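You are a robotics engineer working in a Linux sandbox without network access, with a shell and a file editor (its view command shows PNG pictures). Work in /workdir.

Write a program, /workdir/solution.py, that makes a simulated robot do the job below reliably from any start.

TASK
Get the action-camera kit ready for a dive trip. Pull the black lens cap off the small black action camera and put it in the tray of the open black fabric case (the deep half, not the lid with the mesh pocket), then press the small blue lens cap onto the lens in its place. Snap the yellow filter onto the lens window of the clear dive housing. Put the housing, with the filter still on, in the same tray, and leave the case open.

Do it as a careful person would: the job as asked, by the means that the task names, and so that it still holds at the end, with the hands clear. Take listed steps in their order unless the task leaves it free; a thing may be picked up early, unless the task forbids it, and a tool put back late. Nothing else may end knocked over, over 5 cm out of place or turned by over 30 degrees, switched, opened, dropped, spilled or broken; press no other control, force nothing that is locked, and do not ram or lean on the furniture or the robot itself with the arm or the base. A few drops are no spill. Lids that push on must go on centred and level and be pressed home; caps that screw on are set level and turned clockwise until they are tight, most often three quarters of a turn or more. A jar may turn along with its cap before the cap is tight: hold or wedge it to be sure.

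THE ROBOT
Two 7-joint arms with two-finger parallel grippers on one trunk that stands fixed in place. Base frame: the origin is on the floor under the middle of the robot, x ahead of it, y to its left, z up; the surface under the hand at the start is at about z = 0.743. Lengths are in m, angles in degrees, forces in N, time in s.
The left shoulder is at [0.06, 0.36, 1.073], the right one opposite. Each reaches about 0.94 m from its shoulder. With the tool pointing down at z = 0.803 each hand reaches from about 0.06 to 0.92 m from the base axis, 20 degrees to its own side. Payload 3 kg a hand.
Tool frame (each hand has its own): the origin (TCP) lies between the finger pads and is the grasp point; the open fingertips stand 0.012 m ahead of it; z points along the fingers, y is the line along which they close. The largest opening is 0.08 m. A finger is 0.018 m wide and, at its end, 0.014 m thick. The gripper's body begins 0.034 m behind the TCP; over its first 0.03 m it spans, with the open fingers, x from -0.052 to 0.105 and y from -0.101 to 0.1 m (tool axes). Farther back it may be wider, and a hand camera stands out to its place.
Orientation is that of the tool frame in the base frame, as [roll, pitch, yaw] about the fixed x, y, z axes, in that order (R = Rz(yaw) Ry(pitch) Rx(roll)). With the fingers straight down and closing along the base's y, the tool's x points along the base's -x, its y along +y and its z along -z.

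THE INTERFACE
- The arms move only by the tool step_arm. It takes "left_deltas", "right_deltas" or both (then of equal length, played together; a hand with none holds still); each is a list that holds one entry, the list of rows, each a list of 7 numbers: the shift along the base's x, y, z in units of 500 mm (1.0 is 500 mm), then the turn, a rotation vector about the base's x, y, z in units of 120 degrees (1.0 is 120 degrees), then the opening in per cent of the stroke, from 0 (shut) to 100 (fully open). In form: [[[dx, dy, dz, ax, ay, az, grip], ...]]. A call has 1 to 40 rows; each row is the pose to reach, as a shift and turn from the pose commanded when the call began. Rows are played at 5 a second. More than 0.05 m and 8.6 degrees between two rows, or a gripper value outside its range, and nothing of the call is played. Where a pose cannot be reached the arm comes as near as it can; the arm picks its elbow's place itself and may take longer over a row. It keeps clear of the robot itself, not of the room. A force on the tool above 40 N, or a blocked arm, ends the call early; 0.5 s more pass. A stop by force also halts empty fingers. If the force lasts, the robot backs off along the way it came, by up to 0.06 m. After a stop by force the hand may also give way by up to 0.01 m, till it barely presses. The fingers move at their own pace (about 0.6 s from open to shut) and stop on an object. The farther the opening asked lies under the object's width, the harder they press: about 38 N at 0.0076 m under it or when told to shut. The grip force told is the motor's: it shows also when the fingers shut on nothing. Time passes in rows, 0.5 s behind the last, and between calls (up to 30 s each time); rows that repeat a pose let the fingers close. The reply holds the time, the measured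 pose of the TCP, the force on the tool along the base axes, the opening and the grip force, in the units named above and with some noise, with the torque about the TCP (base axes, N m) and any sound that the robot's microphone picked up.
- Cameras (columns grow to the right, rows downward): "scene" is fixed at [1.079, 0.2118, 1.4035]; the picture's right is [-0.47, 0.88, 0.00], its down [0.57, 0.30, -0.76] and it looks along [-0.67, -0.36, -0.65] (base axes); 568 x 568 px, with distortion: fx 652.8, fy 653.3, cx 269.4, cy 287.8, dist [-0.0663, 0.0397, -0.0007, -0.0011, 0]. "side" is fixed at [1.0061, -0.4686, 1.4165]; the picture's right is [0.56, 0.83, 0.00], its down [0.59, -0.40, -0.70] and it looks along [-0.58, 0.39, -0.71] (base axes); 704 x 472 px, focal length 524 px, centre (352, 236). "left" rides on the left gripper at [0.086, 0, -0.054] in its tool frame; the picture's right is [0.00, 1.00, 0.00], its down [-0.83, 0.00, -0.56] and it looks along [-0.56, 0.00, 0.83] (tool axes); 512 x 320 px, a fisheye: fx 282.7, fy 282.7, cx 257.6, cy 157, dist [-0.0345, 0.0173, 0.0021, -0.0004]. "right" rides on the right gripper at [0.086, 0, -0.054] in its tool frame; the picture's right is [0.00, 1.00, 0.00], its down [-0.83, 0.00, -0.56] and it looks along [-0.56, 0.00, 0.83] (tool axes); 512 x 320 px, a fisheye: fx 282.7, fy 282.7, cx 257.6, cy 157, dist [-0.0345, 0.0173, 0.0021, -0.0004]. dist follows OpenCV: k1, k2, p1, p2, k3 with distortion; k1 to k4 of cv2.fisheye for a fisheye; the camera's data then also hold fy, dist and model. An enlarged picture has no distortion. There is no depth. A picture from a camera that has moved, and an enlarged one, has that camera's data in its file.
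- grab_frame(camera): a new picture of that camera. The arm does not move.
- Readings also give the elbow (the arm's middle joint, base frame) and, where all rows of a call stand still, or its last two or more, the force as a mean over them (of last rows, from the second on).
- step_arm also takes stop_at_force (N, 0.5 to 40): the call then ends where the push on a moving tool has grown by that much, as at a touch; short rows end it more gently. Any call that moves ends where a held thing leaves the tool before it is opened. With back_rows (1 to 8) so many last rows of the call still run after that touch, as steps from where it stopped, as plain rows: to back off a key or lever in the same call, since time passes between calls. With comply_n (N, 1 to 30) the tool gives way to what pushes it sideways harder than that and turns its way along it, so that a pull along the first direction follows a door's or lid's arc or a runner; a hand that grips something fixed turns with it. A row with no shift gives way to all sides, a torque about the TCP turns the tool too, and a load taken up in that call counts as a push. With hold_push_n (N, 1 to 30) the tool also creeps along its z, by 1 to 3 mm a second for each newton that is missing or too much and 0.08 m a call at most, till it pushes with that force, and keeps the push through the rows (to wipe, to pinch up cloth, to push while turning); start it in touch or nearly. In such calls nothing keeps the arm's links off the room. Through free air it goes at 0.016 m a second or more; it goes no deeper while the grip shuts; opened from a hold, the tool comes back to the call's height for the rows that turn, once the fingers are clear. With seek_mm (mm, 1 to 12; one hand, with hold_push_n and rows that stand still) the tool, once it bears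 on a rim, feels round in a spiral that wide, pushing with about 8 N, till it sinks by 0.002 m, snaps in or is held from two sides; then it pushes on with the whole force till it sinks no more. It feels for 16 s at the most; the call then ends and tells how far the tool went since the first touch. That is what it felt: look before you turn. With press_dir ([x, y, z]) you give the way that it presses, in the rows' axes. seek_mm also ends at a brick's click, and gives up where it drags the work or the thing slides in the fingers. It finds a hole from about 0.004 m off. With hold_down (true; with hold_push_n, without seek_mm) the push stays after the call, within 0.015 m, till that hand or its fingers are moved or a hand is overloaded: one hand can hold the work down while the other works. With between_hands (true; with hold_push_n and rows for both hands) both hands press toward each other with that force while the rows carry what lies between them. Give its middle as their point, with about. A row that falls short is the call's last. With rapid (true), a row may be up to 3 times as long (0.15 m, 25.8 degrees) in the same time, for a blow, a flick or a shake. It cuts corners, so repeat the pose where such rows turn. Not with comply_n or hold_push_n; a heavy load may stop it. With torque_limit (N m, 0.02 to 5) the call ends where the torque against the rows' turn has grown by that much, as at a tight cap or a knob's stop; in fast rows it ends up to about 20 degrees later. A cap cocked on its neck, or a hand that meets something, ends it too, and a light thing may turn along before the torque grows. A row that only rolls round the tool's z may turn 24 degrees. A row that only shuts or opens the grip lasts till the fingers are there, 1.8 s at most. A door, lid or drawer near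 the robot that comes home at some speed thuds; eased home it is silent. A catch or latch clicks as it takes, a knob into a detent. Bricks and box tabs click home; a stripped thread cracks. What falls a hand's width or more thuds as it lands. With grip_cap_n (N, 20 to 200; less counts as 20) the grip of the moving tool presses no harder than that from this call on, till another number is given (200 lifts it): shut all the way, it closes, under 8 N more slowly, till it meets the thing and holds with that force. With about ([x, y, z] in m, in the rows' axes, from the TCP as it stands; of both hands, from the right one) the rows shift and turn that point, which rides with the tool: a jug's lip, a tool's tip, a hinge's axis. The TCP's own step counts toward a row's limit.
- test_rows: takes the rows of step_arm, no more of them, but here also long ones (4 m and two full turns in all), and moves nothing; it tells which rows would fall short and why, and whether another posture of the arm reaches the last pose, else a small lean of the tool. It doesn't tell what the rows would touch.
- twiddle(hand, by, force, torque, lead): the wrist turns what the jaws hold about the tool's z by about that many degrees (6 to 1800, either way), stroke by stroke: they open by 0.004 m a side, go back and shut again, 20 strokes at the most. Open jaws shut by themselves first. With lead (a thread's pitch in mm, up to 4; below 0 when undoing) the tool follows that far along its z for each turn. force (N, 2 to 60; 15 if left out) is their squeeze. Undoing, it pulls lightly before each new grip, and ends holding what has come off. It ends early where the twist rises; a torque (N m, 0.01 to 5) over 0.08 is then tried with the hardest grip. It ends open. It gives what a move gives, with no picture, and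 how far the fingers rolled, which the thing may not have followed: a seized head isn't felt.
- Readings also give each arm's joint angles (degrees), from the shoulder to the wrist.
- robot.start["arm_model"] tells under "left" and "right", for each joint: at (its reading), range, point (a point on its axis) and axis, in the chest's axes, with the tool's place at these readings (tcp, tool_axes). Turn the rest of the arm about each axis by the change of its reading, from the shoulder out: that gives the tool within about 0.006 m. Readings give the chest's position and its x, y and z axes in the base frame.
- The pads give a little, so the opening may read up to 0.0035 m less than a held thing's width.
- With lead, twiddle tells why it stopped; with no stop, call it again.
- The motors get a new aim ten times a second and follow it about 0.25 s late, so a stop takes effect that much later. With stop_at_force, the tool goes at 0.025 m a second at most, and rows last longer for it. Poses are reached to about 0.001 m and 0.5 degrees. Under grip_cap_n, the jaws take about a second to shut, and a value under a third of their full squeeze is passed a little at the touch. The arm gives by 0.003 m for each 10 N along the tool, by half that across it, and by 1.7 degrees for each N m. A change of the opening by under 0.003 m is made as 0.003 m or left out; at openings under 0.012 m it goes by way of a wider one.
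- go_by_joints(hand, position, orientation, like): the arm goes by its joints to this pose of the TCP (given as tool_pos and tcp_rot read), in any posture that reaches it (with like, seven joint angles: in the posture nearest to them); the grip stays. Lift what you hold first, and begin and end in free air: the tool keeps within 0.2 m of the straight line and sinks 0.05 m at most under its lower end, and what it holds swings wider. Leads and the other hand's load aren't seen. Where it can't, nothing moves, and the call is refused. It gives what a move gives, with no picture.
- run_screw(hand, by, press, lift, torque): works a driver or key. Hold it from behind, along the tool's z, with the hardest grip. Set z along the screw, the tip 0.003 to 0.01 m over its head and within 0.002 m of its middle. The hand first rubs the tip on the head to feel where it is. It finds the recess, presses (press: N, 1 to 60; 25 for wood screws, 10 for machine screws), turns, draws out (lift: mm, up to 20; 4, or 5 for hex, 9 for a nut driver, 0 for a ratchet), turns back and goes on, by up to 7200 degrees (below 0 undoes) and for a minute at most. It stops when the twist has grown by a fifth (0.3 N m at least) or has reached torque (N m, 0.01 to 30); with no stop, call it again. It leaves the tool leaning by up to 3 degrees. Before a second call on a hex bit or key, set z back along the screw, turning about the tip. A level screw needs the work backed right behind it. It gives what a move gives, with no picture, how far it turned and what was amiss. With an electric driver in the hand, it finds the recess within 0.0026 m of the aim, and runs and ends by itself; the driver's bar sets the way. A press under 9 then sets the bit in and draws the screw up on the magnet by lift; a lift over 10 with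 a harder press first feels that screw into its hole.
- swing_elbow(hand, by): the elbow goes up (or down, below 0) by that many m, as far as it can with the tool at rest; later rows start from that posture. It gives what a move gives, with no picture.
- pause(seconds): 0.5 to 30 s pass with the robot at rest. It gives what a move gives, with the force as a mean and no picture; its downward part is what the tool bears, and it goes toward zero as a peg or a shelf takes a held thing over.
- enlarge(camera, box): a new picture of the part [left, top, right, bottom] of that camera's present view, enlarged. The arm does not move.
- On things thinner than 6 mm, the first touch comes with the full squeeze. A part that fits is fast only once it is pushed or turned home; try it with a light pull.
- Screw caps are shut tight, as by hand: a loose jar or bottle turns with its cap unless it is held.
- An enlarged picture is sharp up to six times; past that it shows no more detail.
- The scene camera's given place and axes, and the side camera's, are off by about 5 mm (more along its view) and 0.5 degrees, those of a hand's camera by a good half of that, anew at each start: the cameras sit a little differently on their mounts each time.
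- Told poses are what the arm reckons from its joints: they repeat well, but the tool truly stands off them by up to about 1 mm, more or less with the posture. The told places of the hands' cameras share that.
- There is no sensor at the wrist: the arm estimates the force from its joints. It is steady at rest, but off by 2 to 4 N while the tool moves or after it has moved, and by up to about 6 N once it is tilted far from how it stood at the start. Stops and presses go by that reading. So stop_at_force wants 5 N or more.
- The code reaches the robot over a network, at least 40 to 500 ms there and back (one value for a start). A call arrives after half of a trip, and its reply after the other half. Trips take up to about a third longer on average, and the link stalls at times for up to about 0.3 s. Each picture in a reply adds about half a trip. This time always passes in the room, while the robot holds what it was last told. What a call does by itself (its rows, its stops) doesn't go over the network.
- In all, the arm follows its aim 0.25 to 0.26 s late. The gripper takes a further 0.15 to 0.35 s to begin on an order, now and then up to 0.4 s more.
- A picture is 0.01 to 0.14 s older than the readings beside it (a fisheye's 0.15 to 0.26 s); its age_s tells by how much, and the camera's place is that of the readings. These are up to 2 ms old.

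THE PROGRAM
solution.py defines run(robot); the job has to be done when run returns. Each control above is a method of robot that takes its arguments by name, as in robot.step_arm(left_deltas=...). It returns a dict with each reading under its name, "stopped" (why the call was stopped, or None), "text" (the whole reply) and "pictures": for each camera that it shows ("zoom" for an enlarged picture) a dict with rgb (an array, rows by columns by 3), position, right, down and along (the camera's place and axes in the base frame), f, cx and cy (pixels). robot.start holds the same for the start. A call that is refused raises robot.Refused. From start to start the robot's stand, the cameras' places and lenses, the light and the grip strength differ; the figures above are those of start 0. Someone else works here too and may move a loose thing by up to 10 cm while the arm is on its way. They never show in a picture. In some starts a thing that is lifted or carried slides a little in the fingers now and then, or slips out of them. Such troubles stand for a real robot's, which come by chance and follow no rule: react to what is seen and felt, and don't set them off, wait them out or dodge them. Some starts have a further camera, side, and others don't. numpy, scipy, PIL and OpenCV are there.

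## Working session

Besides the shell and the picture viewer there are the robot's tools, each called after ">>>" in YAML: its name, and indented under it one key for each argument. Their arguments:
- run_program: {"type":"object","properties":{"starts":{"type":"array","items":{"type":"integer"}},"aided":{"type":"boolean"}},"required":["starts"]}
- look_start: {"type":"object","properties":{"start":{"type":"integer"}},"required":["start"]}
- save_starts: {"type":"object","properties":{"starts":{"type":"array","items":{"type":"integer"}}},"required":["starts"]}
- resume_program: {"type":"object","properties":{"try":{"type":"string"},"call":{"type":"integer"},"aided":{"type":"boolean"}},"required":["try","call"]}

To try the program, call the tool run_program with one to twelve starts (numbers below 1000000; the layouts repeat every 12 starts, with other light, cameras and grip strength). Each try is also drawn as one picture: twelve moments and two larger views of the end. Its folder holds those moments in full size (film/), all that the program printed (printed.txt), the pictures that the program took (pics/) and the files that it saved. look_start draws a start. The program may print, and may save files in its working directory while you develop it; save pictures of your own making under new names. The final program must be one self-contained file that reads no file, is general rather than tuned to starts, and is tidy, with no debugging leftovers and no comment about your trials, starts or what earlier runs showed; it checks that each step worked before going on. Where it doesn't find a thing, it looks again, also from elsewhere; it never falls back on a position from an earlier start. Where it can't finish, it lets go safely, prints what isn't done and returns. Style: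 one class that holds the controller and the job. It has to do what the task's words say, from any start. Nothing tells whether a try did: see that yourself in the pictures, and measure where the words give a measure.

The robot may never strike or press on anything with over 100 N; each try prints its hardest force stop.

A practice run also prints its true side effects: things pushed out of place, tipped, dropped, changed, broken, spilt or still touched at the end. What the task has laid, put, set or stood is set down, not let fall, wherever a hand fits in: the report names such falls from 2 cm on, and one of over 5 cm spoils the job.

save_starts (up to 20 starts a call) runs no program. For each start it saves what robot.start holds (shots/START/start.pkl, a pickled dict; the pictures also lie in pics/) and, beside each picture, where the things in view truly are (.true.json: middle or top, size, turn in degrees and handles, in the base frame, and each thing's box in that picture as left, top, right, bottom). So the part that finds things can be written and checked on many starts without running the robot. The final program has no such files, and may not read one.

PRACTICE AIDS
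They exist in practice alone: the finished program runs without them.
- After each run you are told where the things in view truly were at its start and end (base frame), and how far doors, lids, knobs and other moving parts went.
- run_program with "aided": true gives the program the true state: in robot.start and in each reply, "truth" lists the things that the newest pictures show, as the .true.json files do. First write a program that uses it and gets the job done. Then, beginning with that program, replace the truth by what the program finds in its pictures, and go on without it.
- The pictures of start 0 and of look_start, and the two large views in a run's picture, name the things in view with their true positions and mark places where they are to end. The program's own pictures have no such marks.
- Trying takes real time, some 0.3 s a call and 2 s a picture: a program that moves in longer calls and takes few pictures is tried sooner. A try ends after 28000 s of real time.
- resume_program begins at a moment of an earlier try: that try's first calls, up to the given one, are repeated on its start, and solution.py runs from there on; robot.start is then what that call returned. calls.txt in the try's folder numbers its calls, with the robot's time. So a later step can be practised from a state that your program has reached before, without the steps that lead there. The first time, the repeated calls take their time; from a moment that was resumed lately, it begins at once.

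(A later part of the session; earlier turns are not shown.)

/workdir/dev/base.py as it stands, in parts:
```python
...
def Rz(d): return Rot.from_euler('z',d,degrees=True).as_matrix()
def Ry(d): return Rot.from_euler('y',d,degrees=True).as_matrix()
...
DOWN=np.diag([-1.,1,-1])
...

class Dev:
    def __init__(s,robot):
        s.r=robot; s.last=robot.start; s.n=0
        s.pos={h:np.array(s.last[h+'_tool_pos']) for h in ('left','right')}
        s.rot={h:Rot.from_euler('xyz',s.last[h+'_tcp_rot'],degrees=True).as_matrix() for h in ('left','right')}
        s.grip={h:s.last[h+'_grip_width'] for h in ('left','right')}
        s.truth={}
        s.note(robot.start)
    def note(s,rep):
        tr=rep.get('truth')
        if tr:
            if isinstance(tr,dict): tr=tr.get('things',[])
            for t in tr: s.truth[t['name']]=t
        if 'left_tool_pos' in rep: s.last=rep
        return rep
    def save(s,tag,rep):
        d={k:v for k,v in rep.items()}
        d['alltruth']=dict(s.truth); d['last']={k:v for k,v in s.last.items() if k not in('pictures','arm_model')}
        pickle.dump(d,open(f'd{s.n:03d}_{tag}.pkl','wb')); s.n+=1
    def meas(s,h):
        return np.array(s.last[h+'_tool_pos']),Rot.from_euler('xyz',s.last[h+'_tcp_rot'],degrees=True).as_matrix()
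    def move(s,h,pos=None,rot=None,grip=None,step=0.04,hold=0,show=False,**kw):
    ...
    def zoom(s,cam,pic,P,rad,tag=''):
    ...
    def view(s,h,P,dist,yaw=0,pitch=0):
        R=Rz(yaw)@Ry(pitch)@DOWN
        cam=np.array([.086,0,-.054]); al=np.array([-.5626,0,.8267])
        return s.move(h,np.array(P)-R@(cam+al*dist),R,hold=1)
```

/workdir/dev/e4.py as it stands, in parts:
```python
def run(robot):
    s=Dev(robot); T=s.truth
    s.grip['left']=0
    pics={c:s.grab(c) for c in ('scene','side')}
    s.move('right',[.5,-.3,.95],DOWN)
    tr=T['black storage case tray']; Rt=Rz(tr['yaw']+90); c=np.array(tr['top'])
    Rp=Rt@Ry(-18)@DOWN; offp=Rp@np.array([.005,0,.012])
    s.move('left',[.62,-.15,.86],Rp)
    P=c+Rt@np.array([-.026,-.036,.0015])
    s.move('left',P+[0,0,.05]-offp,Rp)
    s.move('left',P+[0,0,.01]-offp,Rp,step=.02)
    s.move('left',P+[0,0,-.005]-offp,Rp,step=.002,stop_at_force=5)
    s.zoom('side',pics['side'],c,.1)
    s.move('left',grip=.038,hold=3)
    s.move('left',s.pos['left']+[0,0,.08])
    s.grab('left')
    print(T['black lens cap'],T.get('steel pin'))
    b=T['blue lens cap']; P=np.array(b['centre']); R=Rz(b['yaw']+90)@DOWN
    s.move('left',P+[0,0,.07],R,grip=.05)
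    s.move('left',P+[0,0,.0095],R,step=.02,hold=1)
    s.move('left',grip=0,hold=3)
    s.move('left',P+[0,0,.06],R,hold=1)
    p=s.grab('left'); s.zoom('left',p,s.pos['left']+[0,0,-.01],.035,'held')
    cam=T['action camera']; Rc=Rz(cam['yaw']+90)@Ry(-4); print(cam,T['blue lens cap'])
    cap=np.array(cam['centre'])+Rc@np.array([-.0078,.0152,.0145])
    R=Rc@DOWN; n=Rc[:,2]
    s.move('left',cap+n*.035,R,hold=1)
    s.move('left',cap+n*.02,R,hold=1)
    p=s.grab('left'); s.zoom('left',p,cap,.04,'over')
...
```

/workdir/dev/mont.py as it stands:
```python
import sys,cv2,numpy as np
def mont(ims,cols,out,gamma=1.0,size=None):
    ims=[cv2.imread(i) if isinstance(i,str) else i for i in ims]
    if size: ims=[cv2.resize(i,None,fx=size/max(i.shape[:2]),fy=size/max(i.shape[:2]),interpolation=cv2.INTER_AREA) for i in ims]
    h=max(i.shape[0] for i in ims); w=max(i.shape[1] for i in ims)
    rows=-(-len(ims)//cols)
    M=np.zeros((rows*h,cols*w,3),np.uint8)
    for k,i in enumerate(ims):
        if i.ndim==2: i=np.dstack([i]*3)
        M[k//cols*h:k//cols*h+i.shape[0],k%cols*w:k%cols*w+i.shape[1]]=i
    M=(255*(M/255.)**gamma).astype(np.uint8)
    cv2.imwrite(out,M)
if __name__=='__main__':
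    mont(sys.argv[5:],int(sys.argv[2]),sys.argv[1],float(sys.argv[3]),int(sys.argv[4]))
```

View /workdir/dev/out/a.png

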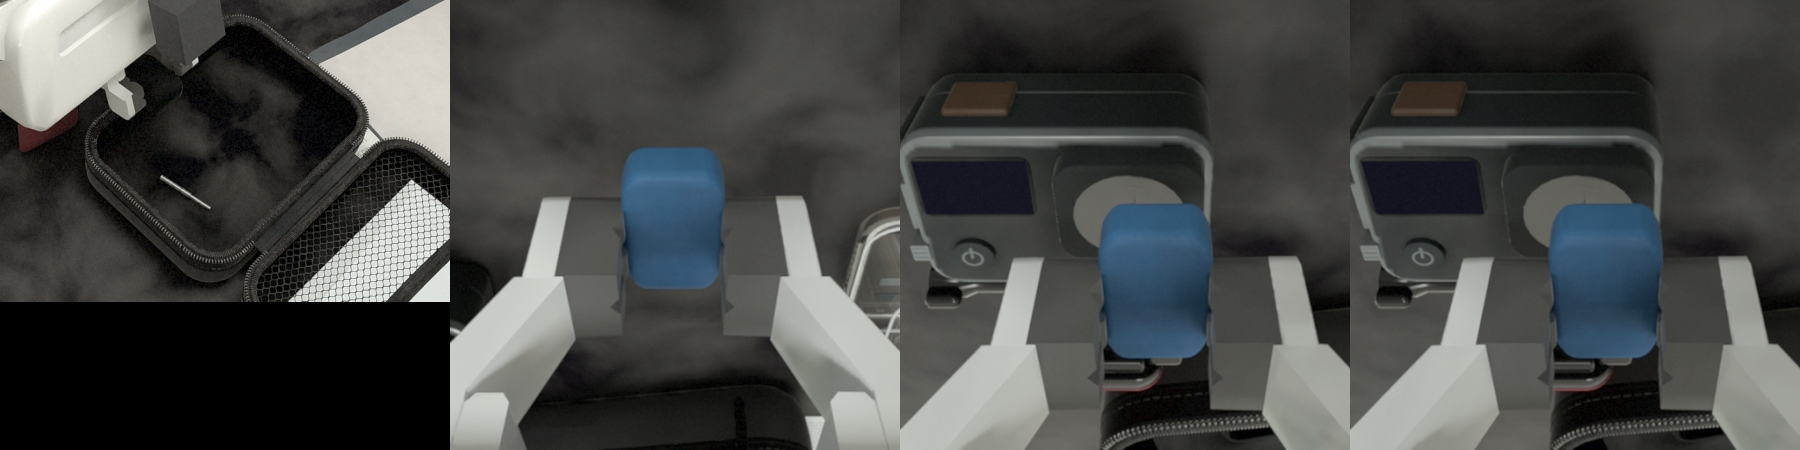

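```bash
cd /workdir; python3 - <<'E'
s=open('dev/e4.py').read()
s=s.replace("s.grip['left']=0\n","s.grip['left']=0\n    T['yellow dive filter']={'centre':[0.593, 0.119, 0.748],'yaw':-92}\n")
s=s.replace("[.5,-.3,.95]","[.4,-.5,.98]")
s=s.replace("[-.026,-.036,.0015]","[-.028,-.018,.0015]")
s=s.replace("Rp=Rt@Ry(-18)@DOWN","Rp=Rz(-15)@Ry(-18)@DOWN")
s=s.replace("""s.move('left',P+[0,0,.0095],R,step=.02,hold=1)
    s.move('left',grip=0,hold=3)""","""s.move('left',P+[0,0,.01],R,step=.02,hold=1)
    s.move('left',grip=.0335,hold=3)""")
open('dev/e4.py','w').write(s)
E
cat dev/base.py dev/e4.py > solution.py
```

```text
(no output)
```

>>> resume_program:
  try: "004_start0"
  call: 30
  aided: true

```text
start 0: the program ran to its end; ended at 106 s after 61 calls; force stops 0; side effects: spare cap tipped; picture: runs/006_start0/film.png
truly, at the start (base frame, m): action camera middle [0.615, -0.221, 0.76], turned -95.0 degrees; clear dive housing middle [0.59, -0.021, 0.766], turned -92.0 degrees; black storage case tray top [0.746, -0.141, 0.748], turned -82.0 degrees; yellow dive filter middle [0.593, 0.119, 0.748], turned -92.0 degrees; camera record button middle [0.59, -0.236, 0.756], slid to -0.0 (shut 0.0, open 0.001); housing thumb screw middle [0.561, -0.006, 0.759], turned to 0.0 degrees (shut 0.0, open 180.0); housing latch middle [0.6, 0.021, 0.756], turned to -0.0 degrees (shut 0.0, open 80.0); black lens cap middle [0.608, -0.205, 0.774], turned -95.0 degrees; camera power button middle [0.623, -0.243, 0.771], slid to -0.0 (shut 0.0, open 0.001); camera battery door middle [0.612, -0.255, 0.757], turned to 0.2 degrees (shut 0.0, open 90.0); housing buckle middle [0.549, -0.03, 0.759], turned to 0.0 degrees (shut 0.0, open -50.0); blue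 lens cap middle [0.505, -0.118, 0.747], turned -92.0 degrees; housing record button middle [0.631, -0.005, 0.759], slid to -0.0 (shut 0.0, open 0.003); mount thumb screw middle [0.648, -0.247, 0.76], turned to 0.0 degrees (shut 0.0, open 180.0); housing back door middle [0.598, -0.021, 0.745], turned to -0.0 degrees (shut 0.0, open 150.0); tilting camera mount middle [0.647, -0.224, 0.76], turned -95.0 degrees
truly, at the end (base frame, m): action camera middle [0.613, -0.222, 0.76], turned -93.0 degrees; clear dive housing middle [0.592, -0.022, 0.766], turned -92.0 degrees; black storage case tray top [0.744, -0.145, 0.748], turned -81.0 degrees; yellow dive filter middle [0.609, -0.028, 0.785], turned -93.0 degrees; housing latch middle [0.601, 0.02, 0.756], turned to -0.0 degrees (shut 0.0, open 80.0); housing thumb screw middle [0.562, -0.007, 0.759], turned to 0.0 degrees (shut 0.0, open 180.0); housing buckle middle [0.551, -0.031, 0.759], turned to 0.0 degrees (shut 0.0, open -50.0); housing record button middle [0.632, -0.006, 0.759], slid to -0.0 (shut 0.0, open 0.003); housing back door middle [0.6, -0.022, 0.745], turned to -0.0 degrees (shut 0.0, open 150.0); blue lens cap middle [0.543, -0.116, 0.747], turned -92.0 degrees; black storage case zip middle [0.673, -0.103, 0.77], slid to 0.0 (shut 0.104, open 0.0); grey lens cloth middle [0.787, 0.021, 0.744], its own corners [[0.74, 0.092, 0.744], [0.729, -0.042, 0.747], [0.835, -0.05, 0.745], [0.846, 0.083, 0.744]], 100% lying open; clear cloth sleeve middle [0.788, 0.026, 0.744]; blue storage case zip middle [0.753, 0.251, 0.77], slid to 0.104 (shut 0.104, open 0.0); contents leaflet middle [0.767, -0.087, 0.743], its own corners [[0.716, -0.048, 0.743], [0.714, -0.122, 0.743], [0.819, -0.125, 0.743], [0.821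, -0.051, 0.744]], 100% lying open; black storage case middle [0.745, -0.144, 0.761], turned -81.0 degrees
truly, parts that move: camera record button slides from 0 (shut) to 1 (open) mm: -0 at the start, -0 to -0 on the way, -0 at the end; housing thumb screw turns from 0 (shut) to 180 (open) degrees: 0 at the start, 0 to 0 on the way, 0 at the end; housing latch turns from 0 (shut) to 80 (open) degrees: -0 at the start, -0 to -0 on the way, -0 at the end; camera power button slides from 0 (shut) to 1 (open) mm: -0 at the start, -0 to -0 on the way, -0 at the end; camera battery door turns from 0 (shut) to 90 (open) degrees: 0.2 at the start, 0.2 to 0.2 on the way, 0.2 at the end; housing buckle turns from 0 (shut) to -50 (open) degrees: 0 at the start, 0 to 0 on the way, 0 at the end; housing record button slides from 0 (shut) to 3 (open) mm: -0 at the start, -0 to -0 on the way, -0 at the end; mount thumb screw turns from 0 (shut) to 180 (open) degrees: 0 at the start, 0 to 0 on the way, 0 at the end
 0.07] w 0.0573 36.3 t 88.1 None
zoom left over [126, 104, 377, 320]
zoom side  [405, 228, 465, 288]
move left [ 0.6055 -0.0355  0.7995] -> [0.6057, -0.0344, 0.801] [-180.0, 0.1, 178.0] F [-2.3, -1.4, 4.4] T [0.13, -0.16, 0.09] w 0.0573 37.4 t 89.8 None
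move left [ 0.6055 -0.0355  0.7975] -> [0.6059, -0.0346, 0.8009] [-179.8, 0.2, 178.0] F [-2.5, -0.8, 7.8] T [0.03, -0.11, 0.04] w 0.0573 37.0 t 91.0 None
move left [ 0.6055 -0.0355  0.7955] -> [0.6058, -0.0354, 0.8007] [-179.5, 0.3, 177.9] F [-3.7, -1.0, 10.7] T [-0.03, -0.04, 0.02] w 0.0573 36.7 t 92.3 None
move left [ 0.6055 -0.0355  0.7935] -> [0.6057, -0.0364, 0.8006] [-179.4, 0.3, 177.8] F [-4.6, -0.1, 13.5] T [-0.18, -0.03, -0.04] w 0.0573 36.2 t 93.5 None
move left [ 0.6055 -0.0355  0.7915] -> [0.6063, -0.036, 0.7988] [-179.3, 0.3, 177.9] F [-4.5, 0.6, 16.1] T [-0.33, -0.06, -0.02] w 0.0573 37.1 t 94.9 None
move left [ 0.6055 -0.0355  0.7895] -> [0.6064, -0.0359, 0.7986] [-179.2, 0.2, 177.7] F [-4.4, 1.3, 19.1] T [-0.36, 0.02, 0.01] w 0.0573 37.0 t 96.1 None
move left [ 0.6055 -0.0355  0.7875] -> [0.6066, -0.037, 0.7981] [-179.0, 0.1, 177.6] F [-5.9, -0.8, 21.8] T [-0.3, 0.18, -0.17] w 0.0573 37.3 t 97.3 None
move left [ 0.6055 -0.0355  0.7855] -> [0.607, -0.0353, 0.7946] [-179.3, 0.3, 177.7] F [-4.2, 2.4, 19.4] T [-0.12, -0.15, 0.02] w 0.0575 37.8 t 98.6 None
move left [ 0.6055 -0.0355  0.7835] -> [0.6073, -0.034, 0.7922] [-179.6, 0.3, 177.9] F [-1.9, 3.9, 17.5] T [-0.08, -0.3, 0.11] w 0.0578 38.1 t 99.8 None
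move left [ 0.6055 -0.0355  0.7815] -> [0.6079, -0.034, 0.7911] [-179.7, 0.3, 177.9] F [-3.5, 4.2, 19.3] T [0.05, -0.27, 0.04] w 0.0578 37.5 t 101.0 None
zoom left on [126, 104, 377, 320]
{'name': 'clear dive housing', 'centre': [0.592, -0.022, 0.766], 'size': [0.078, 0.074, 0.035], 'yaw': -92.0, 'tilt': 0, 'foot_top_z': [0.748, 0.783]} {'name': 'yellow dive filter', 'centre': [0.609, -0.034, 0.785], 'size': [0.059, 0.051, 0.01], 'yaw': -93.0, 'tilt': 8, 'foot_top_z': [0.775, 0.794]}
move left [ 0.6079 -0.034   0.7911] -> [0.6071, -0.033, 0.7916] [179.8, -0.1, 177.8] F [-1.7, -0.4, 3.9] T [0.05, -0.33, 0.09] w 0.0578 37.8 t 102.2 None
move left [ 0.6079 -0.034   0.7911] -> [0.6074, -0.033, 0.7908] [179.8, -0.1, 177.8] F [-2.4, 0.4, 1.3] T [-0.07, -0.24, 0.09] w 0.0699 0.1 t 104.1 None
move left [0.5555 0.0645 0.9335] -> [0.5552, 0.0661, 0.9333] [179.9, 0.0, 177.9] F [-2.1, -2.1, 1.8] T [0.18, -0.32, 0.03] w 0.0699 0.1 t 105.8 None
zoom side  [405, 228, 465, 288]
zoom side  [316, 276, 381, 342]
```

```bash
cd /workdir; cat runs/006_start0/printed.txt | cut -c1-200; ls runs/006_start0/pics/*zoom.png | xargs python3 dev/mont.py dev/out/a.png 4 0.65 450
```

```text
move right [ 0.4  -0.5   0.98] -> [0.3998, -0.5009, 0.9797] [-179.8, -0.1, -179.7] F [-0.5, -0.3, -1.3] T [0.07, 0.07, 0.14] w 0.0799 0.1 t 40.8 None
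move left [ 0.62 -0.15  0.86] -> [0.6195, -0.1494, 0.8606] [-179.9, 18.1, 164.6] F [-0.8, -2.7, -0.6] T [0.25, -0.11, 0.07] w 0.0316 37.6 t 44.8 None
move left [ 0.7218 -0.163   0.8125] -> [0.7212, -0.1628, 0.8137] [-179.9, 18.3, 165.0] F [-0.4, -1.4, 0.4] T [0.1, -0.04, -0.02] w 0.0314 36.2 t 46.0 None
move left [ 0.7218 -0.163   0.7725] -> [0.7212, -0.1624, 0.7732] [-179.9, 18.3, 165.0] F [0.0, -1.3, 0.8] T [0.07, 0.02, 0.16] w 0.0314 36.1 t 47.3 None
move left [ 0.7218 -0.163   0.7575] -> [0.7214, -0.1631, 0.7662] [-180.0, 18.3, 165.0] F [0.1, -0.9, 0.3] T [0.16, -0.06, 0.15] w 0.0314 36.3 t 49.2 stopped in row 7 (left hand): the force on the tool
    | stopped in row 7 (left hand): the force on the tool changed by as much as was asked; the commanded pose now lies on the row's line, as far along as the tool got
zoom side  [373, 299, 506, 431]
move left [ 0.7214 -0.1631  0.7662] -> [0.7214, -0.1631, 0.766] [-179.9, 18.3, 165.0] F [0.0, -0.7, 0.2] T [0.13, -0.05, 0.13] w 0.0384 0.1 t 51.1 None
move left [ 0.7214 -0.1631  0.8462] -> [0.7213, -0.1624, 0.8458] [-179.9, 18.2, 165.0] F [-0.2, -2.4, -0.1] T [0.21, -0.07, 0.08] w 0.0384 0.0 t 52.1 None
{'name': 'black lens cap', 'centre': [0.719, -0.165, 0.752], 'size': [0.036, 0.033, 0.007], 'yaw': -15.0, 'tilt': 0, 'foot_top_z': [0.748, 0.755]} {'name': 'steel pin', 'centre': [0.752, -0.182, 0.75]
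move left [ 0.505 -0.118  0.817] -> [0.5046, -0.1175, 0.8171] [-180.0, 0.2, 177.6] F [-0.5, -2.9, 0.9] T [0.32, -0.16, -0.01] w 0.0504 0.0 t 54.1 None
move left [ 0.505 -0.118  0.757] -> [0.5044, -0.1175, 0.7564] [179.9, -0.1, 178.1] F [-1.8, -1.9, 0.2] T [0.06, -0.23, 0.07] w 0.0504 0.2 t 55.5 None
move left [ 0.505 -0.118  0.757] -> [0.5045, -0.1174, 0.7565] [179.9, -0.1, 178.1] F [-1.6, -2.0, 0.3] T [0.07, -0.21, 0.07] w 0.0337 1.1 t 57.3 None
move left [ 0.505 -0.118  0.807] -> [0.5046, -0.1172, 0.8067] [179.9, -0.1, 178.1] F [-0.8, -1.0, 1.1] T [0.16, -0.1, 0.0] w 0.0336 0.8 t 58.5 None
zoom left held [162, 153, 347, 320]
{'name': 'action camera', 'centre': [0.614, -0.221, 0.76], 'size': [0.066, 0.048, 0.031], 'yaw': -93.0, 'tilt': 4, 'foot_top_z': [0.743, 0.777]} {'name': 'blue lens cap', 'centre': [0.505, -0.118, 0.7
move left [ 0.6036 -0.2052  0.8088] -> [0.6032, -0.2052, 0.8089] [-180.0, 3.7, 177.1] F [-1.2, -1.3, 1.3] T [0.12, -0.01, 0.01] w 0.0335 0.0 t 60.5 None
move left [ 0.6046 -0.2053  0.7939] -> [0.6044, -0.2049, 0.7941] [-179.9, 3.7, 177.1] F [-0.7, -1.3, -0.1] T [0.15, -0.09, -0.01] w 0.0335 0.0 t 61.5 None
zoom left over [156, 125, 355, 320]
move left [ 0.6048 -0.2053  0.7919] -> [0.6045, -0.2048, 0.792] [-179.9, 3.7, 177.1] F [-1.4, -1.3, 0.4] T [0.18, -0.19, 0.06] w 0.0335 0.1 t 63.0 None
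move left [ 0.6049 -0.2053  0.7899] -> [0.6046, -0.2049, 0.7896] [-179.9, 3.7, 177.1] F [-1.5, -2.2, -0.2] T [0.18, -0.21, 0.16] w 0.0335 0.1 t 64.3 None
move left [ 0.605  -0.2053  0.7879] -> [0.6045, -0.2051, 0.7878] [-179.9, 3.7, 177.1] F [-1.4, -1.9, 0.6] T [0.18, -0.1, 0.12] w 0.0335 0.0 t 65.5 None
move left [ 0.6052 -0.2053  0.7859] -> [0.6047, -0.2051, 0.7852] [-179.9, 3.7, 177.1] F [-0.4, -1.9, 0.1] T [0.16, -0.1, 0.11] w 0.0335 0.1 t 66.7 None
move left [ 0.6053 -0.2053  0.7839] -> [0.6044, -0.2053, 0.7834] [-179.9, 3.7, 177.1] F [-1.1, -1.4, 0.6] T [0.06, -0.18, 0.11] w 0.0335 0.1 t 67.9 None
move left [ 0.6055 -0.2053  0.7819] -> [0.6053, -0.2046, 0.7816] [-179.9, 3.7, 177.1] F [-2.0, -1.3, 1.2] T [0.06, -0.31, 0.06] w 0.0335 0.1 t 69.2 None
move left [ 0.6056 -0.2053  0.7799] -> [0.6058, -0.205, 0.7809] [-179.9, 3.8, 177.1] F [-1.5, -1.2, 3.1] T [0.11, -0.31, 0.0] w 0.0335 0.1 t 70.4 None
move left [ 0.6057 -0.2053  0.7779] -> [0.6058, -0.2053, 0.7808] [-179.9, 3.9, 177.1] F [-1.7, 0.1, 5.8] T [0.14, -0.34, 0.01] w 0.0335 0.5 t 71.6 None
move left [ 0.6059 -0.2054  0.7759] -> [0.6059, -0.2055, 0.7808] [-179.9, 3.8, 177.1] F [-3.8, 0.7, 9.7] T [0.14, -0.28, 0.0] w 0.0335 0.1 t 72.9 None
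zoom left on [156, 125, 355, 320]
{'name': 'action camera', 'centre': [0.614, -0.222, 0.76], 'size': [0.066, 0.048, 0.031], 'yaw': -93.0, 'tilt': 4, 'foot_top_z': [0.743, 0.777]} {'name': 'blue lens cap', 'centre': [0.543, -0.116, 0.7
move left [ 0.6054 -0.2053  0.7834] -> [0.6047, -0.2051, 0.7831] [-179.9, 3.7, 177.1] F [-1.5, -0.9, 0.0] T [0.04, -0.18, 0.0] w 0.0335 0.1 t 74.1 None
move left [ 0.6054 -0.2053  0.7834] -> [0.6048, -0.205, 0.7831] [-179.9, 3.7, 177.1] F [-1.5, -0.8, 0.1] T [0.04, -0.19, 0.0] w 0.0454 0.0 t 75.7 None
move left [ 0.6004 -0.2051  0.8537] -> [0.5997, -0.2046, 0.8525] [-179.9, 3.7, 177.1] F [-1.6, -2.1, -0.1] T [0.29, -0.16, -0.02] w 0.0454 0.1 t 76.7 None
move left [0.592 0.118 0.848] -> [0.5904, 0.1181, 0.8475] [-180.0, 0.0, 178.0] F [-1.0, -1.6, 0.5] T [0.14, -0.11, -0.09] w 0.0704 0.1 t 79.2 None
move left [0.592  0.118  0.7565] -> [0.5912, 0.1189, 0.7565] [179.8, 0.0, 178.1] F [-1.0, -2.3, 1.0] T [0.26, -0.14, 0.17] w 0.0704 0.0 t 81.1 None
move left [0.592  0.118  0.7565] -> [0.5913, 0.1188, 0.7566] [179.8, 0.0, 178.1] F [-0.8, -2.3, 0.7] T [0.27, -0.13, 0.16] w 0.0575 38.0 t 83.1 None
move left [0.592 0.118 0.818] -> [0.5915, 0.1183, 0.818] [179.8, 0.0, 178.0] F [-1.2, -1.7, 0.3] T [0.06, -0.19, 0.0] w 0.0575 37.6 t 84.3 None
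zoom left held [136, 126, 372, 320]
move left [ 0.6055 -0.0355  0.8235] -> [0.6054, -0.034, 0.8232] [179.9, 0.0, 178.1] F [-2.8, -2.0, -0.2] T [0.17, -0.43, 0.0] w 0.0573 37.0 t 87.1 None
move left [ 0.6055 -0.0355  0.8015] -> [0.6048, -0.0338, 0.8011] [179.9, 0.0, 178.1] F [-1.3, -1.0, 2.6] T [0.12, -0.12, 0.07] w 0.0573 36.3 t 88.1 None
zoom left over [126, 104, 377, 320]
zoom side  [405, 228, 465, 288]
move left [ 0.6055 -0.0355  0.7995] -> [0.6057, -0.0344, 0.801] [-180.0, 0.1, 178.0] F [-2.3, -1.4, 4.4] T [0.13, -0.16, 0.09] w 0.0573 37.4 t 89.8 None
move left [ 0.6055 -0.0355  0.7975] -> [0.6059, -0.0346, 0.8009] [-179.8, 0.2, 178.0] F [-2.5, -0.8, 7.8] T [0.03, -0.11, 0.04] w 0.0573 37.0 t 91.0 None
move left [ 0.6055 -0.0355  0.7955] -> [0.6058, -0.0354, 0.8007] [-179.5, 0.3, 177.9] F [-3.7, -1.0, 10.7] T [-0.03, -0.04, 0.02] w 0.0573 36.7 t 92.3 None
move left [ 0.6055 -0.0355  0.7935] -> [0.6057, -0.0364, 0.8006] [-179.4, 0.3, 177.8] F [-4.6, -0.1, 13.5] T [-0.18, -0.03, -0.04] w 0.0573 36.2 t 93.5 None
move left [ 0.6055 -0.0355  0.7915] -> [0.6063, -0.036, 0.7988] [-179.3, 0.3, 177.9] F [-4.5, 0.6, 16.1] T [-0.33, -0.06, -0.02] w 0.0573 37.1 t 94.9 None
move left [ 0.6055 -0.0355  0.7895] -> [0.6064, -0.0359, 0.7986] [-179.2, 0.2, 177.7] F [-4.4, 1.3, 19.1] T [-0.36, 0.02, 0.01] w 0.0573 37.0 t 96.1 None
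move left [ 0.6055 -0.0355  0.7875] -> [0.6066, -0.037, 0.7981] [-179.0, 0.1, 177.6] F [-5.9, -0.8, 21.8] T [-0.3, 0.18, -0.17] w 0.0573 37.3 t 97.3 None
move left [ 0.6055 -0.0355  0.7855] -> [0.607, -0.0353, 0.7946] [-179.3, 0.3, 177.7] F [-4.2, 2.4, 19.4] T [-0.12, -0.15, 0.02] w 0.0575 37.8 t 98.6 None
move left [ 0.6055 -0.0355  0.7835] -> [0.6073, -0.034, 0.7922] [-179.6, 0.3, 177.9] F [-1.9, 3.9, 17.5] T [-0.08, -0.3, 0.11] w 0.0578 38.1 t 99.8 None
move left [ 0.6055 -0.0355  0.7815] -> [0.6079, -0.034, 0.7911] [-179.7, 0.3, 177.9] F [-3.5, 4.2, 19.3] T [0.05, -0.27, 0.04] w 0.0578 37.5 t 101.0 None
zoom left on [126, 104, 377, 320]
{'name': 'clear dive housing', 'centre': [0.592, -0.022, 0.766], 'size': [0.078, 0.074, 0.035], 'yaw': -92.0, 'tilt': 0, 'foot_top_z': [0.748, 0.783]} {'name': 'yellow dive filter', 'centre': [0.609, 
move left [ 0.6079 -0.034   0.7911] -> [0.6071, -0.033, 0.7916] [179.8, -0.1, 177.8] F [-1.7, -0.4, 3.9] T [0.05, -0.33, 0.09] w 0.0578 37.8 t 102.2 None
move left [ 0.6079 -0.034   0.7911] -> [0.6074, -0.033, 0.7908] [179.8, -0.1, 177.8] F [-2.4, 0.4, 1.3] T [-0.07, -0.24, 0.09] w 0.0699 0.1 t 104.1 None
move left [0.5555 0.0645 0.9335] -> [0.5552, 0.0661, 0.9333] [179.9, 0.0, 177.9] F [-2.1, -2.1, 1.8] T [0.18, -0.32, 0.03] w 0.0699 0.1 t 105.8 None
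zoom side  [405, 228, 465, 288]
zoom side  [316, 276, 381, 342]
```

View /workdir/dev/out/a.png

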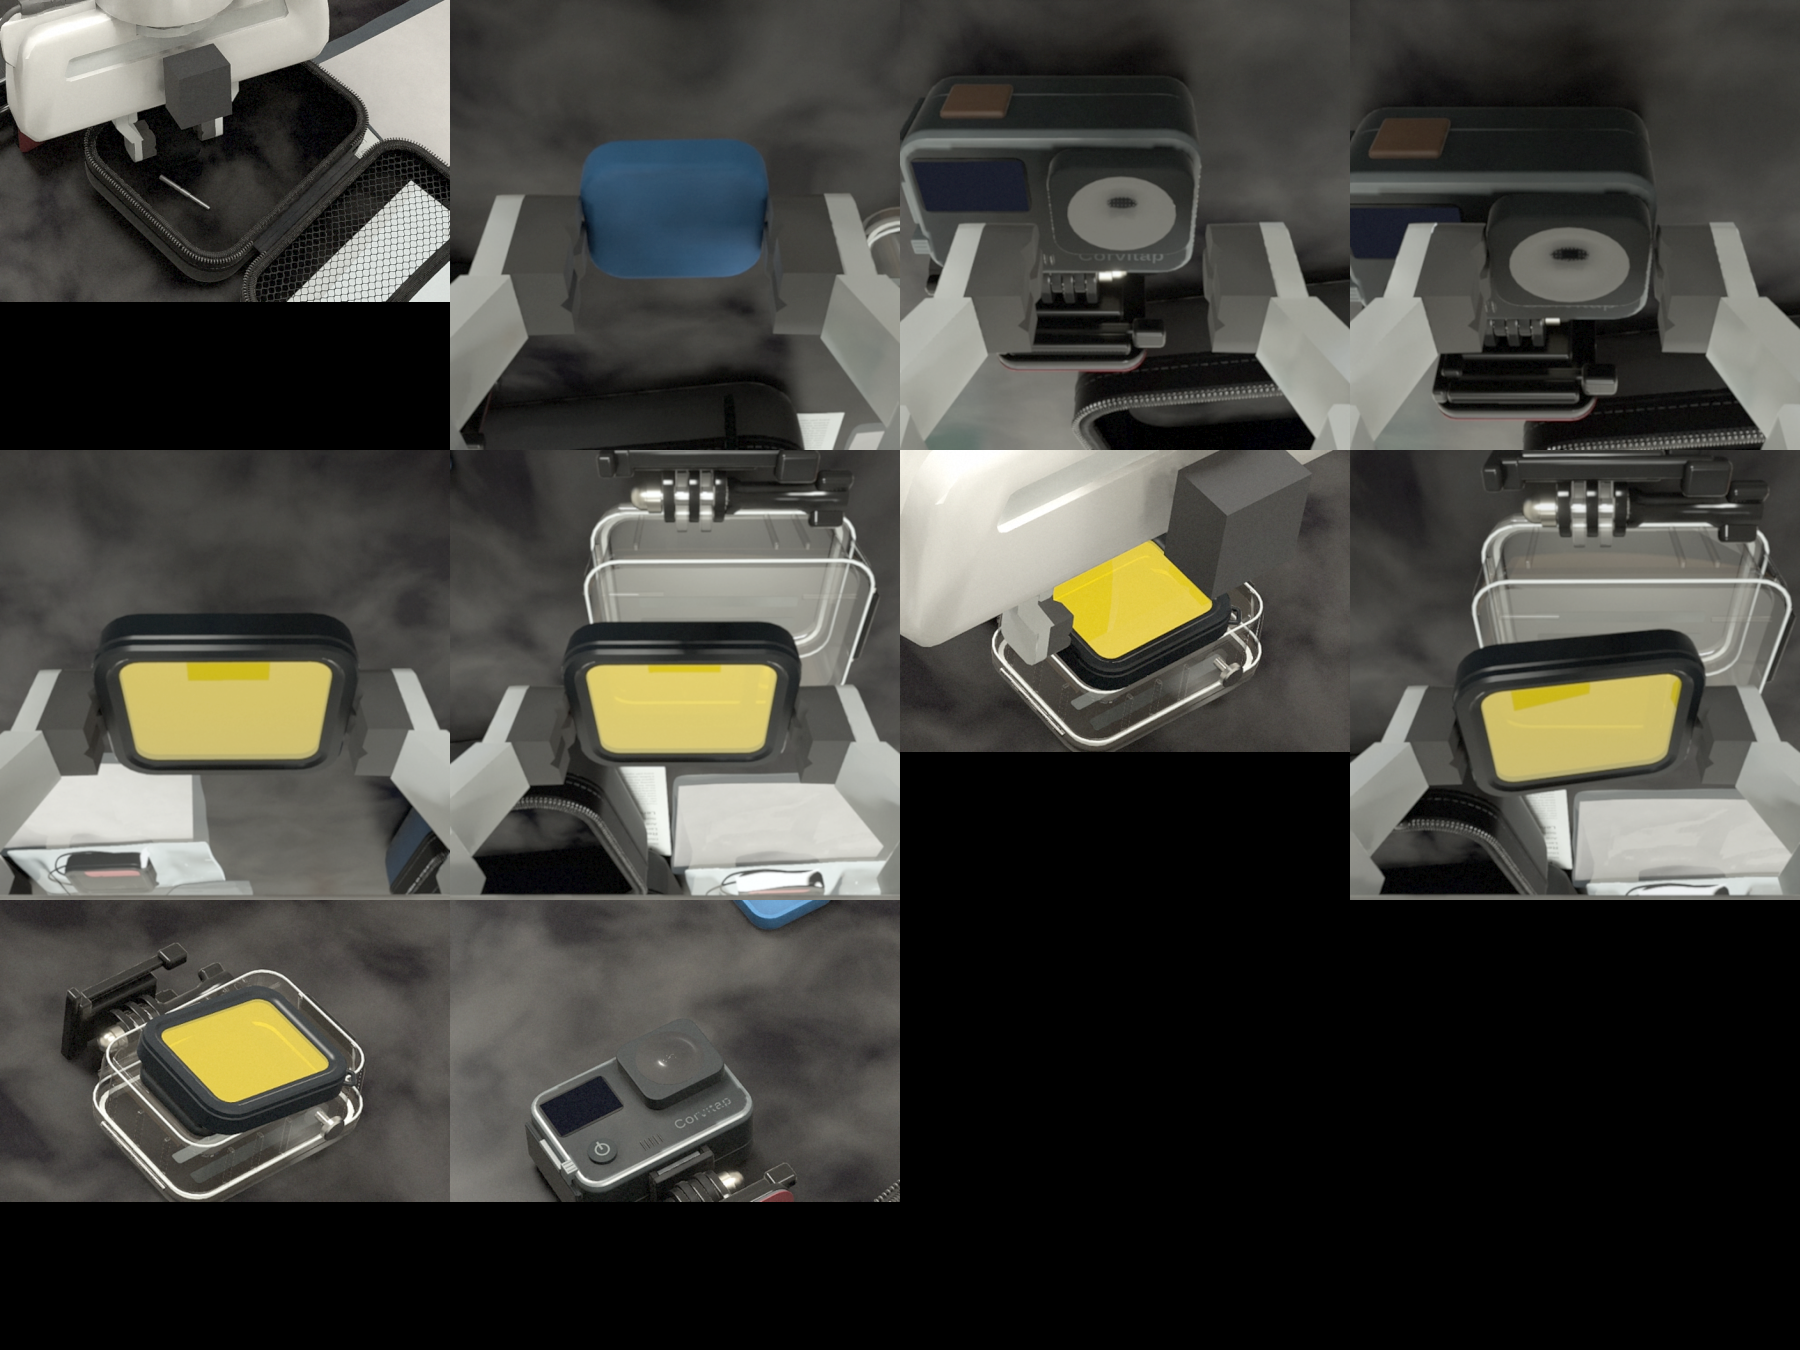

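```bash
cd /workdir; python3 - <<'E'
s=open('dev/base.py').read()
s=s.replace("class Dev:","def log(*a):\n    with open('log.txt','a') as f: print(*a,file=f)\nclass Dev:")
head,tail=s.split("class Dev:")
open('dev/base.py','w').write(head+"class Dev:"+tail.replace("print(","log("))
E
cat > dev/e5.py <<'E'
def run(robot):
    s=Dev(robot); T=s.truth
    pics=robot.start['pictures']
    s.move('left',[.5,.42,.86]); s.move('right',[.5,-.35,.86])
    for h in ('left','right'):
        for g in (0,.04,.08):
            s.move(h,grip=g,hold=2)
            for box in ([[166,200,346,320]] if g==0 else [[90,205,220,320],[292,205,422,320]] if g==.04 else [[45,205,165,320],[347,205,467,320]]):
                s.save(f'zoom_{h}_finger',s.note(robot.enlarge(camera=h,box=box)))
    s.move('left',[.4,.5,1.0])
    for n,r in (('black lens cap',.06),('blue lens cap',.03),('clear dive housing',.058),('yellow dive filter',.04)):
        P=T[n]['centre']
        for dist,yaw,pitch in ((.17,0,0),(.2,0,25),(.18,70,10),(.18,140,10),(.18,-60,-5)):
            s.view('right',P,dist,yaw,pitch)
            p,R=s.meas('right'); pic=dict(pics['right']); pic['position']=p+R@[.086,0,-.054]; pic['right']=R[:,1]; pic['down']=R@[-.8267,0,-.5626]; pic['along']=R@[-.5626,0,.8267]
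            s.zoom('right',pic,P,r,n.split()[0])
    P=np.array(T['black storage case tray']['top'])+[0,0,.02]
    for dist,yaw,pitch in ((.25,0,0),(.22,0,20),(.22,70,20),(.22,120,10)):
        s.view('right',P,dist,yaw,pitch)
        s.save('zoom_right_tray',s.note(robot.enlarge(camera='right',box=[126,30,386,290])))
E
cat dev/base.py dev/e5.py > solution.py
```

```text
(no output)
```

>>> run_program:
  starts: [0,1,3]
  aided: true

```text
start 0: the program ran to its end; ended at 82 s after 67 calls; force stops 0; side effects: none; picture: runs/007_start0/film.png
truly, at the start (base frame, m): action camera middle [0.615, -0.221, 0.76], turned -95.0 degrees; clear dive housing middle [0.59, -0.021, 0.766], turned -92.0 degrees; black storage case tray top [0.746, -0.141, 0.748], turned -82.0 degrees; yellow dive filter middle [0.593, 0.119, 0.748], turned -92.0 degrees; camera record button middle [0.59, -0.236, 0.756], slid to -0.0 (shut 0.0, open 0.001); housing thumb screw middle [0.561, -0.006, 0.759], turned to 0.0 degrees (shut 0.0, open 180.0); housing latch middle [0.6, 0.021, 0.756], turned to -0.0 degrees (shut 0.0, open 80.0); black lens cap middle [0.608, -0.205, 0.774], turned -95.0 degrees; camera power button middle [0.623, -0.243, 0.771], slid to -0.0 (shut 0.0, open 0.001); camera battery door middle [0.612, -0.255, 0.757], turned to 0.2 degrees (shut 0.0, open 90.0); housing buckle middle [0.549, -0.03, 0.759], turned to 0.0 degrees (shut 0.0, open -50.0); blue lens cap middle [0.505, -0.118, 0.747], turned -92.0 degrees; housing record button middle [0.631, -0.005, 0.759], slid to -0.0 (shut 0.0, open 0.003); mount thumb screw middle [0.648, -0.247, 0.76], turned to 0.0 degrees (shut 0.0, open 180.0); housing back door middle [0.598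, -0.021, 0.745], turned to -0.0 degrees (shut 0.0, open 150.0); tilting camera mount middle [0.647, -0.224, 0.76], turned -95.0 degrees
truly, at the end (base frame, m): action camera middle [0.615, -0.221, 0.76], turned -95.0 degrees; clear dive housing middle [0.59, -0.021, 0.766], turned -92.0 degrees; black storage case tray top [0.746, -0.141, 0.748], turned -82.0 degrees; black storage case middle [0.748, -0.141, 0.761], turned -82.0 degrees; steel pin middle [0.754, -0.179, 0.75], turned -72.0 degrees; black storage case zip middle [0.676, -0.099, 0.77], slid to 0.0 (shut 0.104, open 0.0); contents leaflet middle [0.77, -0.084, 0.743], its own corners [[0.719, -0.044, 0.743], [0.716, -0.118, 0.743], [0.821, -0.123, 0.743], [0.824, -0.049, 0.744]], 100% lying open; fitted adhesive base middle [0.669, -0.225, 0.761], turned -98.0 degrees; mount buckle middle [0.662, -0.226, 0.761], turned to 0.0 degrees (shut 0.0, open 50.0); screen glass middle [0.858, -0.138, 0.749], turned -82.0 degrees; screen glass pouch middle [0.86, -0.122, 0.749]; black storage case lid middle [0.87, -0.123, 0.756], turned to 180.1 degrees (shut 0.0, open 180.0); tilting camera mount middle [0.647, -0.224, 0.76], turned -95.0 degrees; black storage case pocket zip middle [0.868, -0.063, 0.773], slid to -0.0 (shut 0.124, open 0.0); anti-fog pouch middle [0.881, -0.119, 0.752]; mount thumb screw middle [0.648, -0.247, 0.76], turned to 0.0 degrees (shut 0.0, open 180.0)
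truly, parts that move: camera record button slides from 0 (shut) to 1 (open) mm: -0 at the start, -0 to -0 on the way, -0 at the end; housing thumb screw turns from 0 (shut) to 180 (open) degrees: 0 at the start, 0 to 0 on the way, 0 at the end; housing latch turns from 0 (shut) to 80 (open) degrees: -0 at the start, -0 to -0 on the way, -0 at the end; camera power button slides from 0 (shut) to 1 (open) mm: -0 at the start, -0 to -0 on the way, -0 at the end; camera battery door turns from 0 (shut) to 90 (open) degrees: 0.2 at the start, 0.2 to 0.2 on the way, 0.2 at the end; housing buckle turns from 0 (shut) to -50 (open) degrees: 0 at the start, 0 to 0 on the way, 0 at the end; housing record button slides from 0 (shut) to 3 (open) mm: -0 at the start, -0 to -0 on the way, -0 at the end; mount thumb screw turns from 0 (shut) to 180 (open) degrees: 0 at the start, 0 to 0 on the way, 0 at the end

start 1: the program ran to its end; ended at 85 s after 67 calls; force stops 0; side effects: none; picture: runs/007_start1/film.png
truly, at the start (base frame, m): action camera middle [0.62, -0.195, 0.751], turned -95.0 degrees; clear dive housing middle [0.596, 0.005, 0.757], turned -92.0 degrees; black storage case tray top [0.751, -0.116, 0.739], turned -82.0 degrees; yellow dive filter middle [0.6, 0.145, 0.739], turned -92.0 degrees; black lens cap middle [0.612, -0.179, 0.765], turned -95.0 degrees; camera power button middle [0.627, -0.217, 0.762], slid to -0.0 (shut 0.0, open 0.001); camera record button middle [0.594, -0.21, 0.747], slid to -0.0 (shut 0.0, open 0.001); camera battery door middle [0.616, -0.229, 0.748], turned to 0.2 degrees (shut 0.0, open 90.0); housing latch middle [0.605, 0.047, 0.748], turned to -0.0 degrees (shut 0.0, open 80.0); housing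 thumb screw middle [0.566, 0.02, 0.75], turned to 0.0 degrees (shut 0.0, open 180.0); mount thumb screw middle [0.653, -0.221, 0.751], turned to 0.0 degrees (shut 0.0, open 180.0); housing buckle middle [0.555, -0.004, 0.75], turned to 0.0 degrees (shut 0.0, open -50.0); tilting camera mount middle [0.652, -0.198, 0.751], turned -95.0 degrees; housing record button middle [0.637, 0.02, 0.75], slid to -0.0 (shut 0.0, open 0.003); mount buckle middle [0.667, -0.201, 0.752], turned to 0.0 degrees (shut 0.0, open 50.0); fitted adhesive base middle [0.673, -0.2, 0.752], turned -98.0 degrees
truly, at the end (base frame, m): action camera middle [0.62, -0.195, 0.751], turned -95.0 degrees; clear dive housing middle [0.596, 0.005, 0.757], turned -92.0 degrees; black storage case tray top [0.751, -0.116, 0.739], turned -82.0 degrees; black storage case middle [0.753, -0.116, 0.752], turned -82.0 degrees; steel pin middle [0.759, -0.154, 0.741], turned -72.0 degrees; black storage case zip middle [0.681, -0.073, 0.761], slid to 0.0 (shut 0.104, open 0.0); contents leaflet middle [0.775, -0.059, 0.735], its own corners [[0.725, -0.019, 0.734], [0.721, -0.093, 0.734], [0.826, -0.098, 0.734], [0.83, -0.024, 0.735]], 100% lying open; fitted adhesive base middle [0.673, -0.2, 0.752], turned -98.0 degrees; mount buckle middle [0.667, -0.201, 0.752], turned to 0.0 degrees (shut 0.0, open 50.0); screen glass middle [0.863, -0.114, 0.74], turned -82.0 degrees; screen glass pouch middle [0.865, -0.098, 0.74]; black storage case lid middle [0.875, -0.098, 0.747], turned to 180.1 degrees (shut 0.0, open 180.0); tilting camera mount middle [0.652, -0.198, 0.751], turned -95.0 degrees; black storage case pocket zip middle [0.873, -0.038, 0.764], slid to -0.0 (shut 0.124, open 0.0); black lens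 cap middle [0.612, -0.179, 0.765], turned -95.0 degrees; anti-fog pouch middle [0.886, -0.095, 0.743]
truly, parts that move: camera power button slides from 0 (shut) to 1 (open) mm: -0 at the start, -0 to -0 on the way, -0 at the end; camera record button slides from 0 (shut) to 1 (open) mm: -0 at the start, -0 to -0 on the way, -0 at the end; camera battery door turns from 0 (shut) to 90 (open) degrees: 0.2 at the start, 0.2 to 0.2 on the way, 0.2 at the end; housing latch turns from 0 (shut) to 80 (open) degrees: -0 at the start, -0 to -0 on the way, -0 at the end; housing thumb screw turns from 0 (shut) to 180 (open) degrees: 0 at the start, 0 to 0 on the way, 0 at the end; mount thumb screw turns from 0 (shut) to 180 (open) degrees: 0 at the start, 0 to 0 on the way, 0 at the end; housing buckle turns from 0 (shut) to -50 (open) degrees: 0 at the start, 0 to 0 on the way, 0 at the end; housing record button slides from 0 (shut) to 3 (open) mm: -0 at the start, -0 to -0 on the way, -0 at the end

start 3: the program ran to its end; ended at 112 s after 67 calls; force stops 0; side effects: none; picture: runs/007_start3/film.png
truly, at the start (base frame, m): action camera middle [0.619, -0.254, 0.752], turned -97.0 degrees; clear dive housing middle [0.602, -0.053, 0.757], turned -94.0 degrees; black storage case tray top [0.753, -0.179, 0.74], turned -84.0 degrees; camera power button middle [0.626, -0.276, 0.762], slid to -0.0 (shut 0.0, open 0.001); camera battery door middle [0.614, -0.288, 0.749], turned to 0.2 degrees (shut 0.0, open 90.0); black lens cap middle [0.612, -0.238, 0.766], turned -97.0 degrees; camera record button middle [0.593, -0.268, 0.747], slid to -0.0 (shut 0.0, open 0.001); yellow dive filter middle [0.61, 0.087, 0.74], turned -94.0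 degrees; mount thumb screw middle [0.651, -0.281, 0.751], turned to 0.0 degrees (shut 0.0, open 180.0); blue storage case zip middle [0.775, 0.212, 0.761], slid to 0.104 (shut 0.104, open 0.0); thumb screw middle [0.7, -0.427, 0.742], turned -64.0 degrees; tilting camera mount middle [0.651, -0.258, 0.751], turned -97.0 degrees; mount buckle middle [0.666, -0.261, 0.752], turned to 0.0 degrees (shut 0.0, open 50.0); fitted adhesive base middle [0.672, -0.261, 0.753], turned -100.0 degrees; blue storage case lid middle [0.846, 0.254, 0.794], turned to -0.0 degrees (shut 0.0, open 180.0); housing latch middle [0.613, -0.012, 0.748], turned to -0.0 degrees (shut 0.0, open 80.0)
truly, at the end (base frame, m): action camera middle [0.619, -0.254, 0.752], turned -97.0 degrees; clear dive housing middle [0.602, -0.053, 0.757], turned -94.0 degrees; black storage case tray top [0.753, -0.179, 0.74], turned -84.0 degrees; black storage case middle [0.754, -0.179, 0.753], turned -84.0 degrees; steel pin middle [0.759, -0.217, 0.741], turned -74.0 degrees; black storage case zip middle [0.684, -0.134, 0.761], slid to 0.0 (shut 0.104, open 0.0); contents leaflet middle [0.779, -0.123, 0.735], its own corners [[0.73, -0.082, 0.735], [0.723, -0.156, 0.735], [0.828, -0.164, 0.735], [0.834, -0.09, 0.735]], 100% lying open; fitted adhesive base middle [0.672, -0.261, 0.753], turned -100.0 degrees; mount buckle middle [0.666, -0.261, 0.752], turned to 0.0 degrees (shut 0.0, open 50.0); screen glass middle [0.864, -0.181, 0.741], turned -84.0 degrees; screen glass pouch middle [0.867, -0.165, 0.741]; black storage case lid middle [0.877, -0.166, 0.748], turned to 180.1 degrees (shut 0.0, open 180.0); tilting camera mount middle [0.651, -0.258, 0.751], turned -97.0 degrees; black storage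 case pocket zip middle [0.877, -0.106, 0.765], slid to -0.0 (shut 0.124, open 0.0); anti-fog pouch middle [0.888, -0.163, 0.743]; mount thumb screw middle [0.651, -0.281, 0.751], turned to 0.0 degrees (shut 0.0, open 180.0)
truly, parts that move: camera power button slides from 0 (shut) to 1 (open) mm: -0 at the start, -0 to -0 on the way, -0 at the end; camera battery door turns from 0 (shut) to 90 (open) degrees: 0.2 at the start, 0.2 to 0.2 on the way, 0.2 at the end; camera record button slides from 0 (shut) to 1 (open) mm: -0 at the start, -0 to -0 on the way, -0 at the end; mount thumb screw turns from 0 (shut) to 180 (open) degrees: 0 at the start, 0 to 0 on the way, 0 at the end; blue storage case zip slides from 104 (shut) to 0 (open) mm: 104 at the start, 104 to 104 on the way, 104 at the end; mount buckle turns from 0 (shut) to 50 (open) degrees: 0 at the start, 0 to 0 on the way, 0 at the end; blue storage case lid turns from 0 (shut) to 180 (open) degrees: -0 at the start, -0 to -0 on the way, -0 at the end; housing latch turns from 0 (shut) to 80 (open) degrees: -0 at the start, -0 to -0 on the way, -0 at the end
```

```bash
cd /workdir; cat >> dev/mont.py <<'E'
E
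cat > dev/pk.py <<'E'
import sys; sys.path.insert(0,'dev')
import pickle
from mont import mont
mont([list(pickle.load(open(f,'rb'))['pictures'].values())[0]['rgb'][...,::-1] for f in sys.argv[5:]],int(sys.argv[2]),sys.argv[1],float(sys.argv[3]),int(sys.argv[4]))
E
python3 dev/pk.py dev/out/a.png 3 0.8 0 runs/007_start1/d00[0,1,4]*.pkl runs/007_start3/d00[5,7,8]*.pkl;  python3 dev/pk.py dev/out/b.png 5 0.7 380 runs/007_start1/d01[0-4]*.pkl runs/007_start3/d02[0-4]*.pkl runs/007_start3/d03[0-3]*.pkl runs/007_start1/d026*
```

```text
(no output)
```

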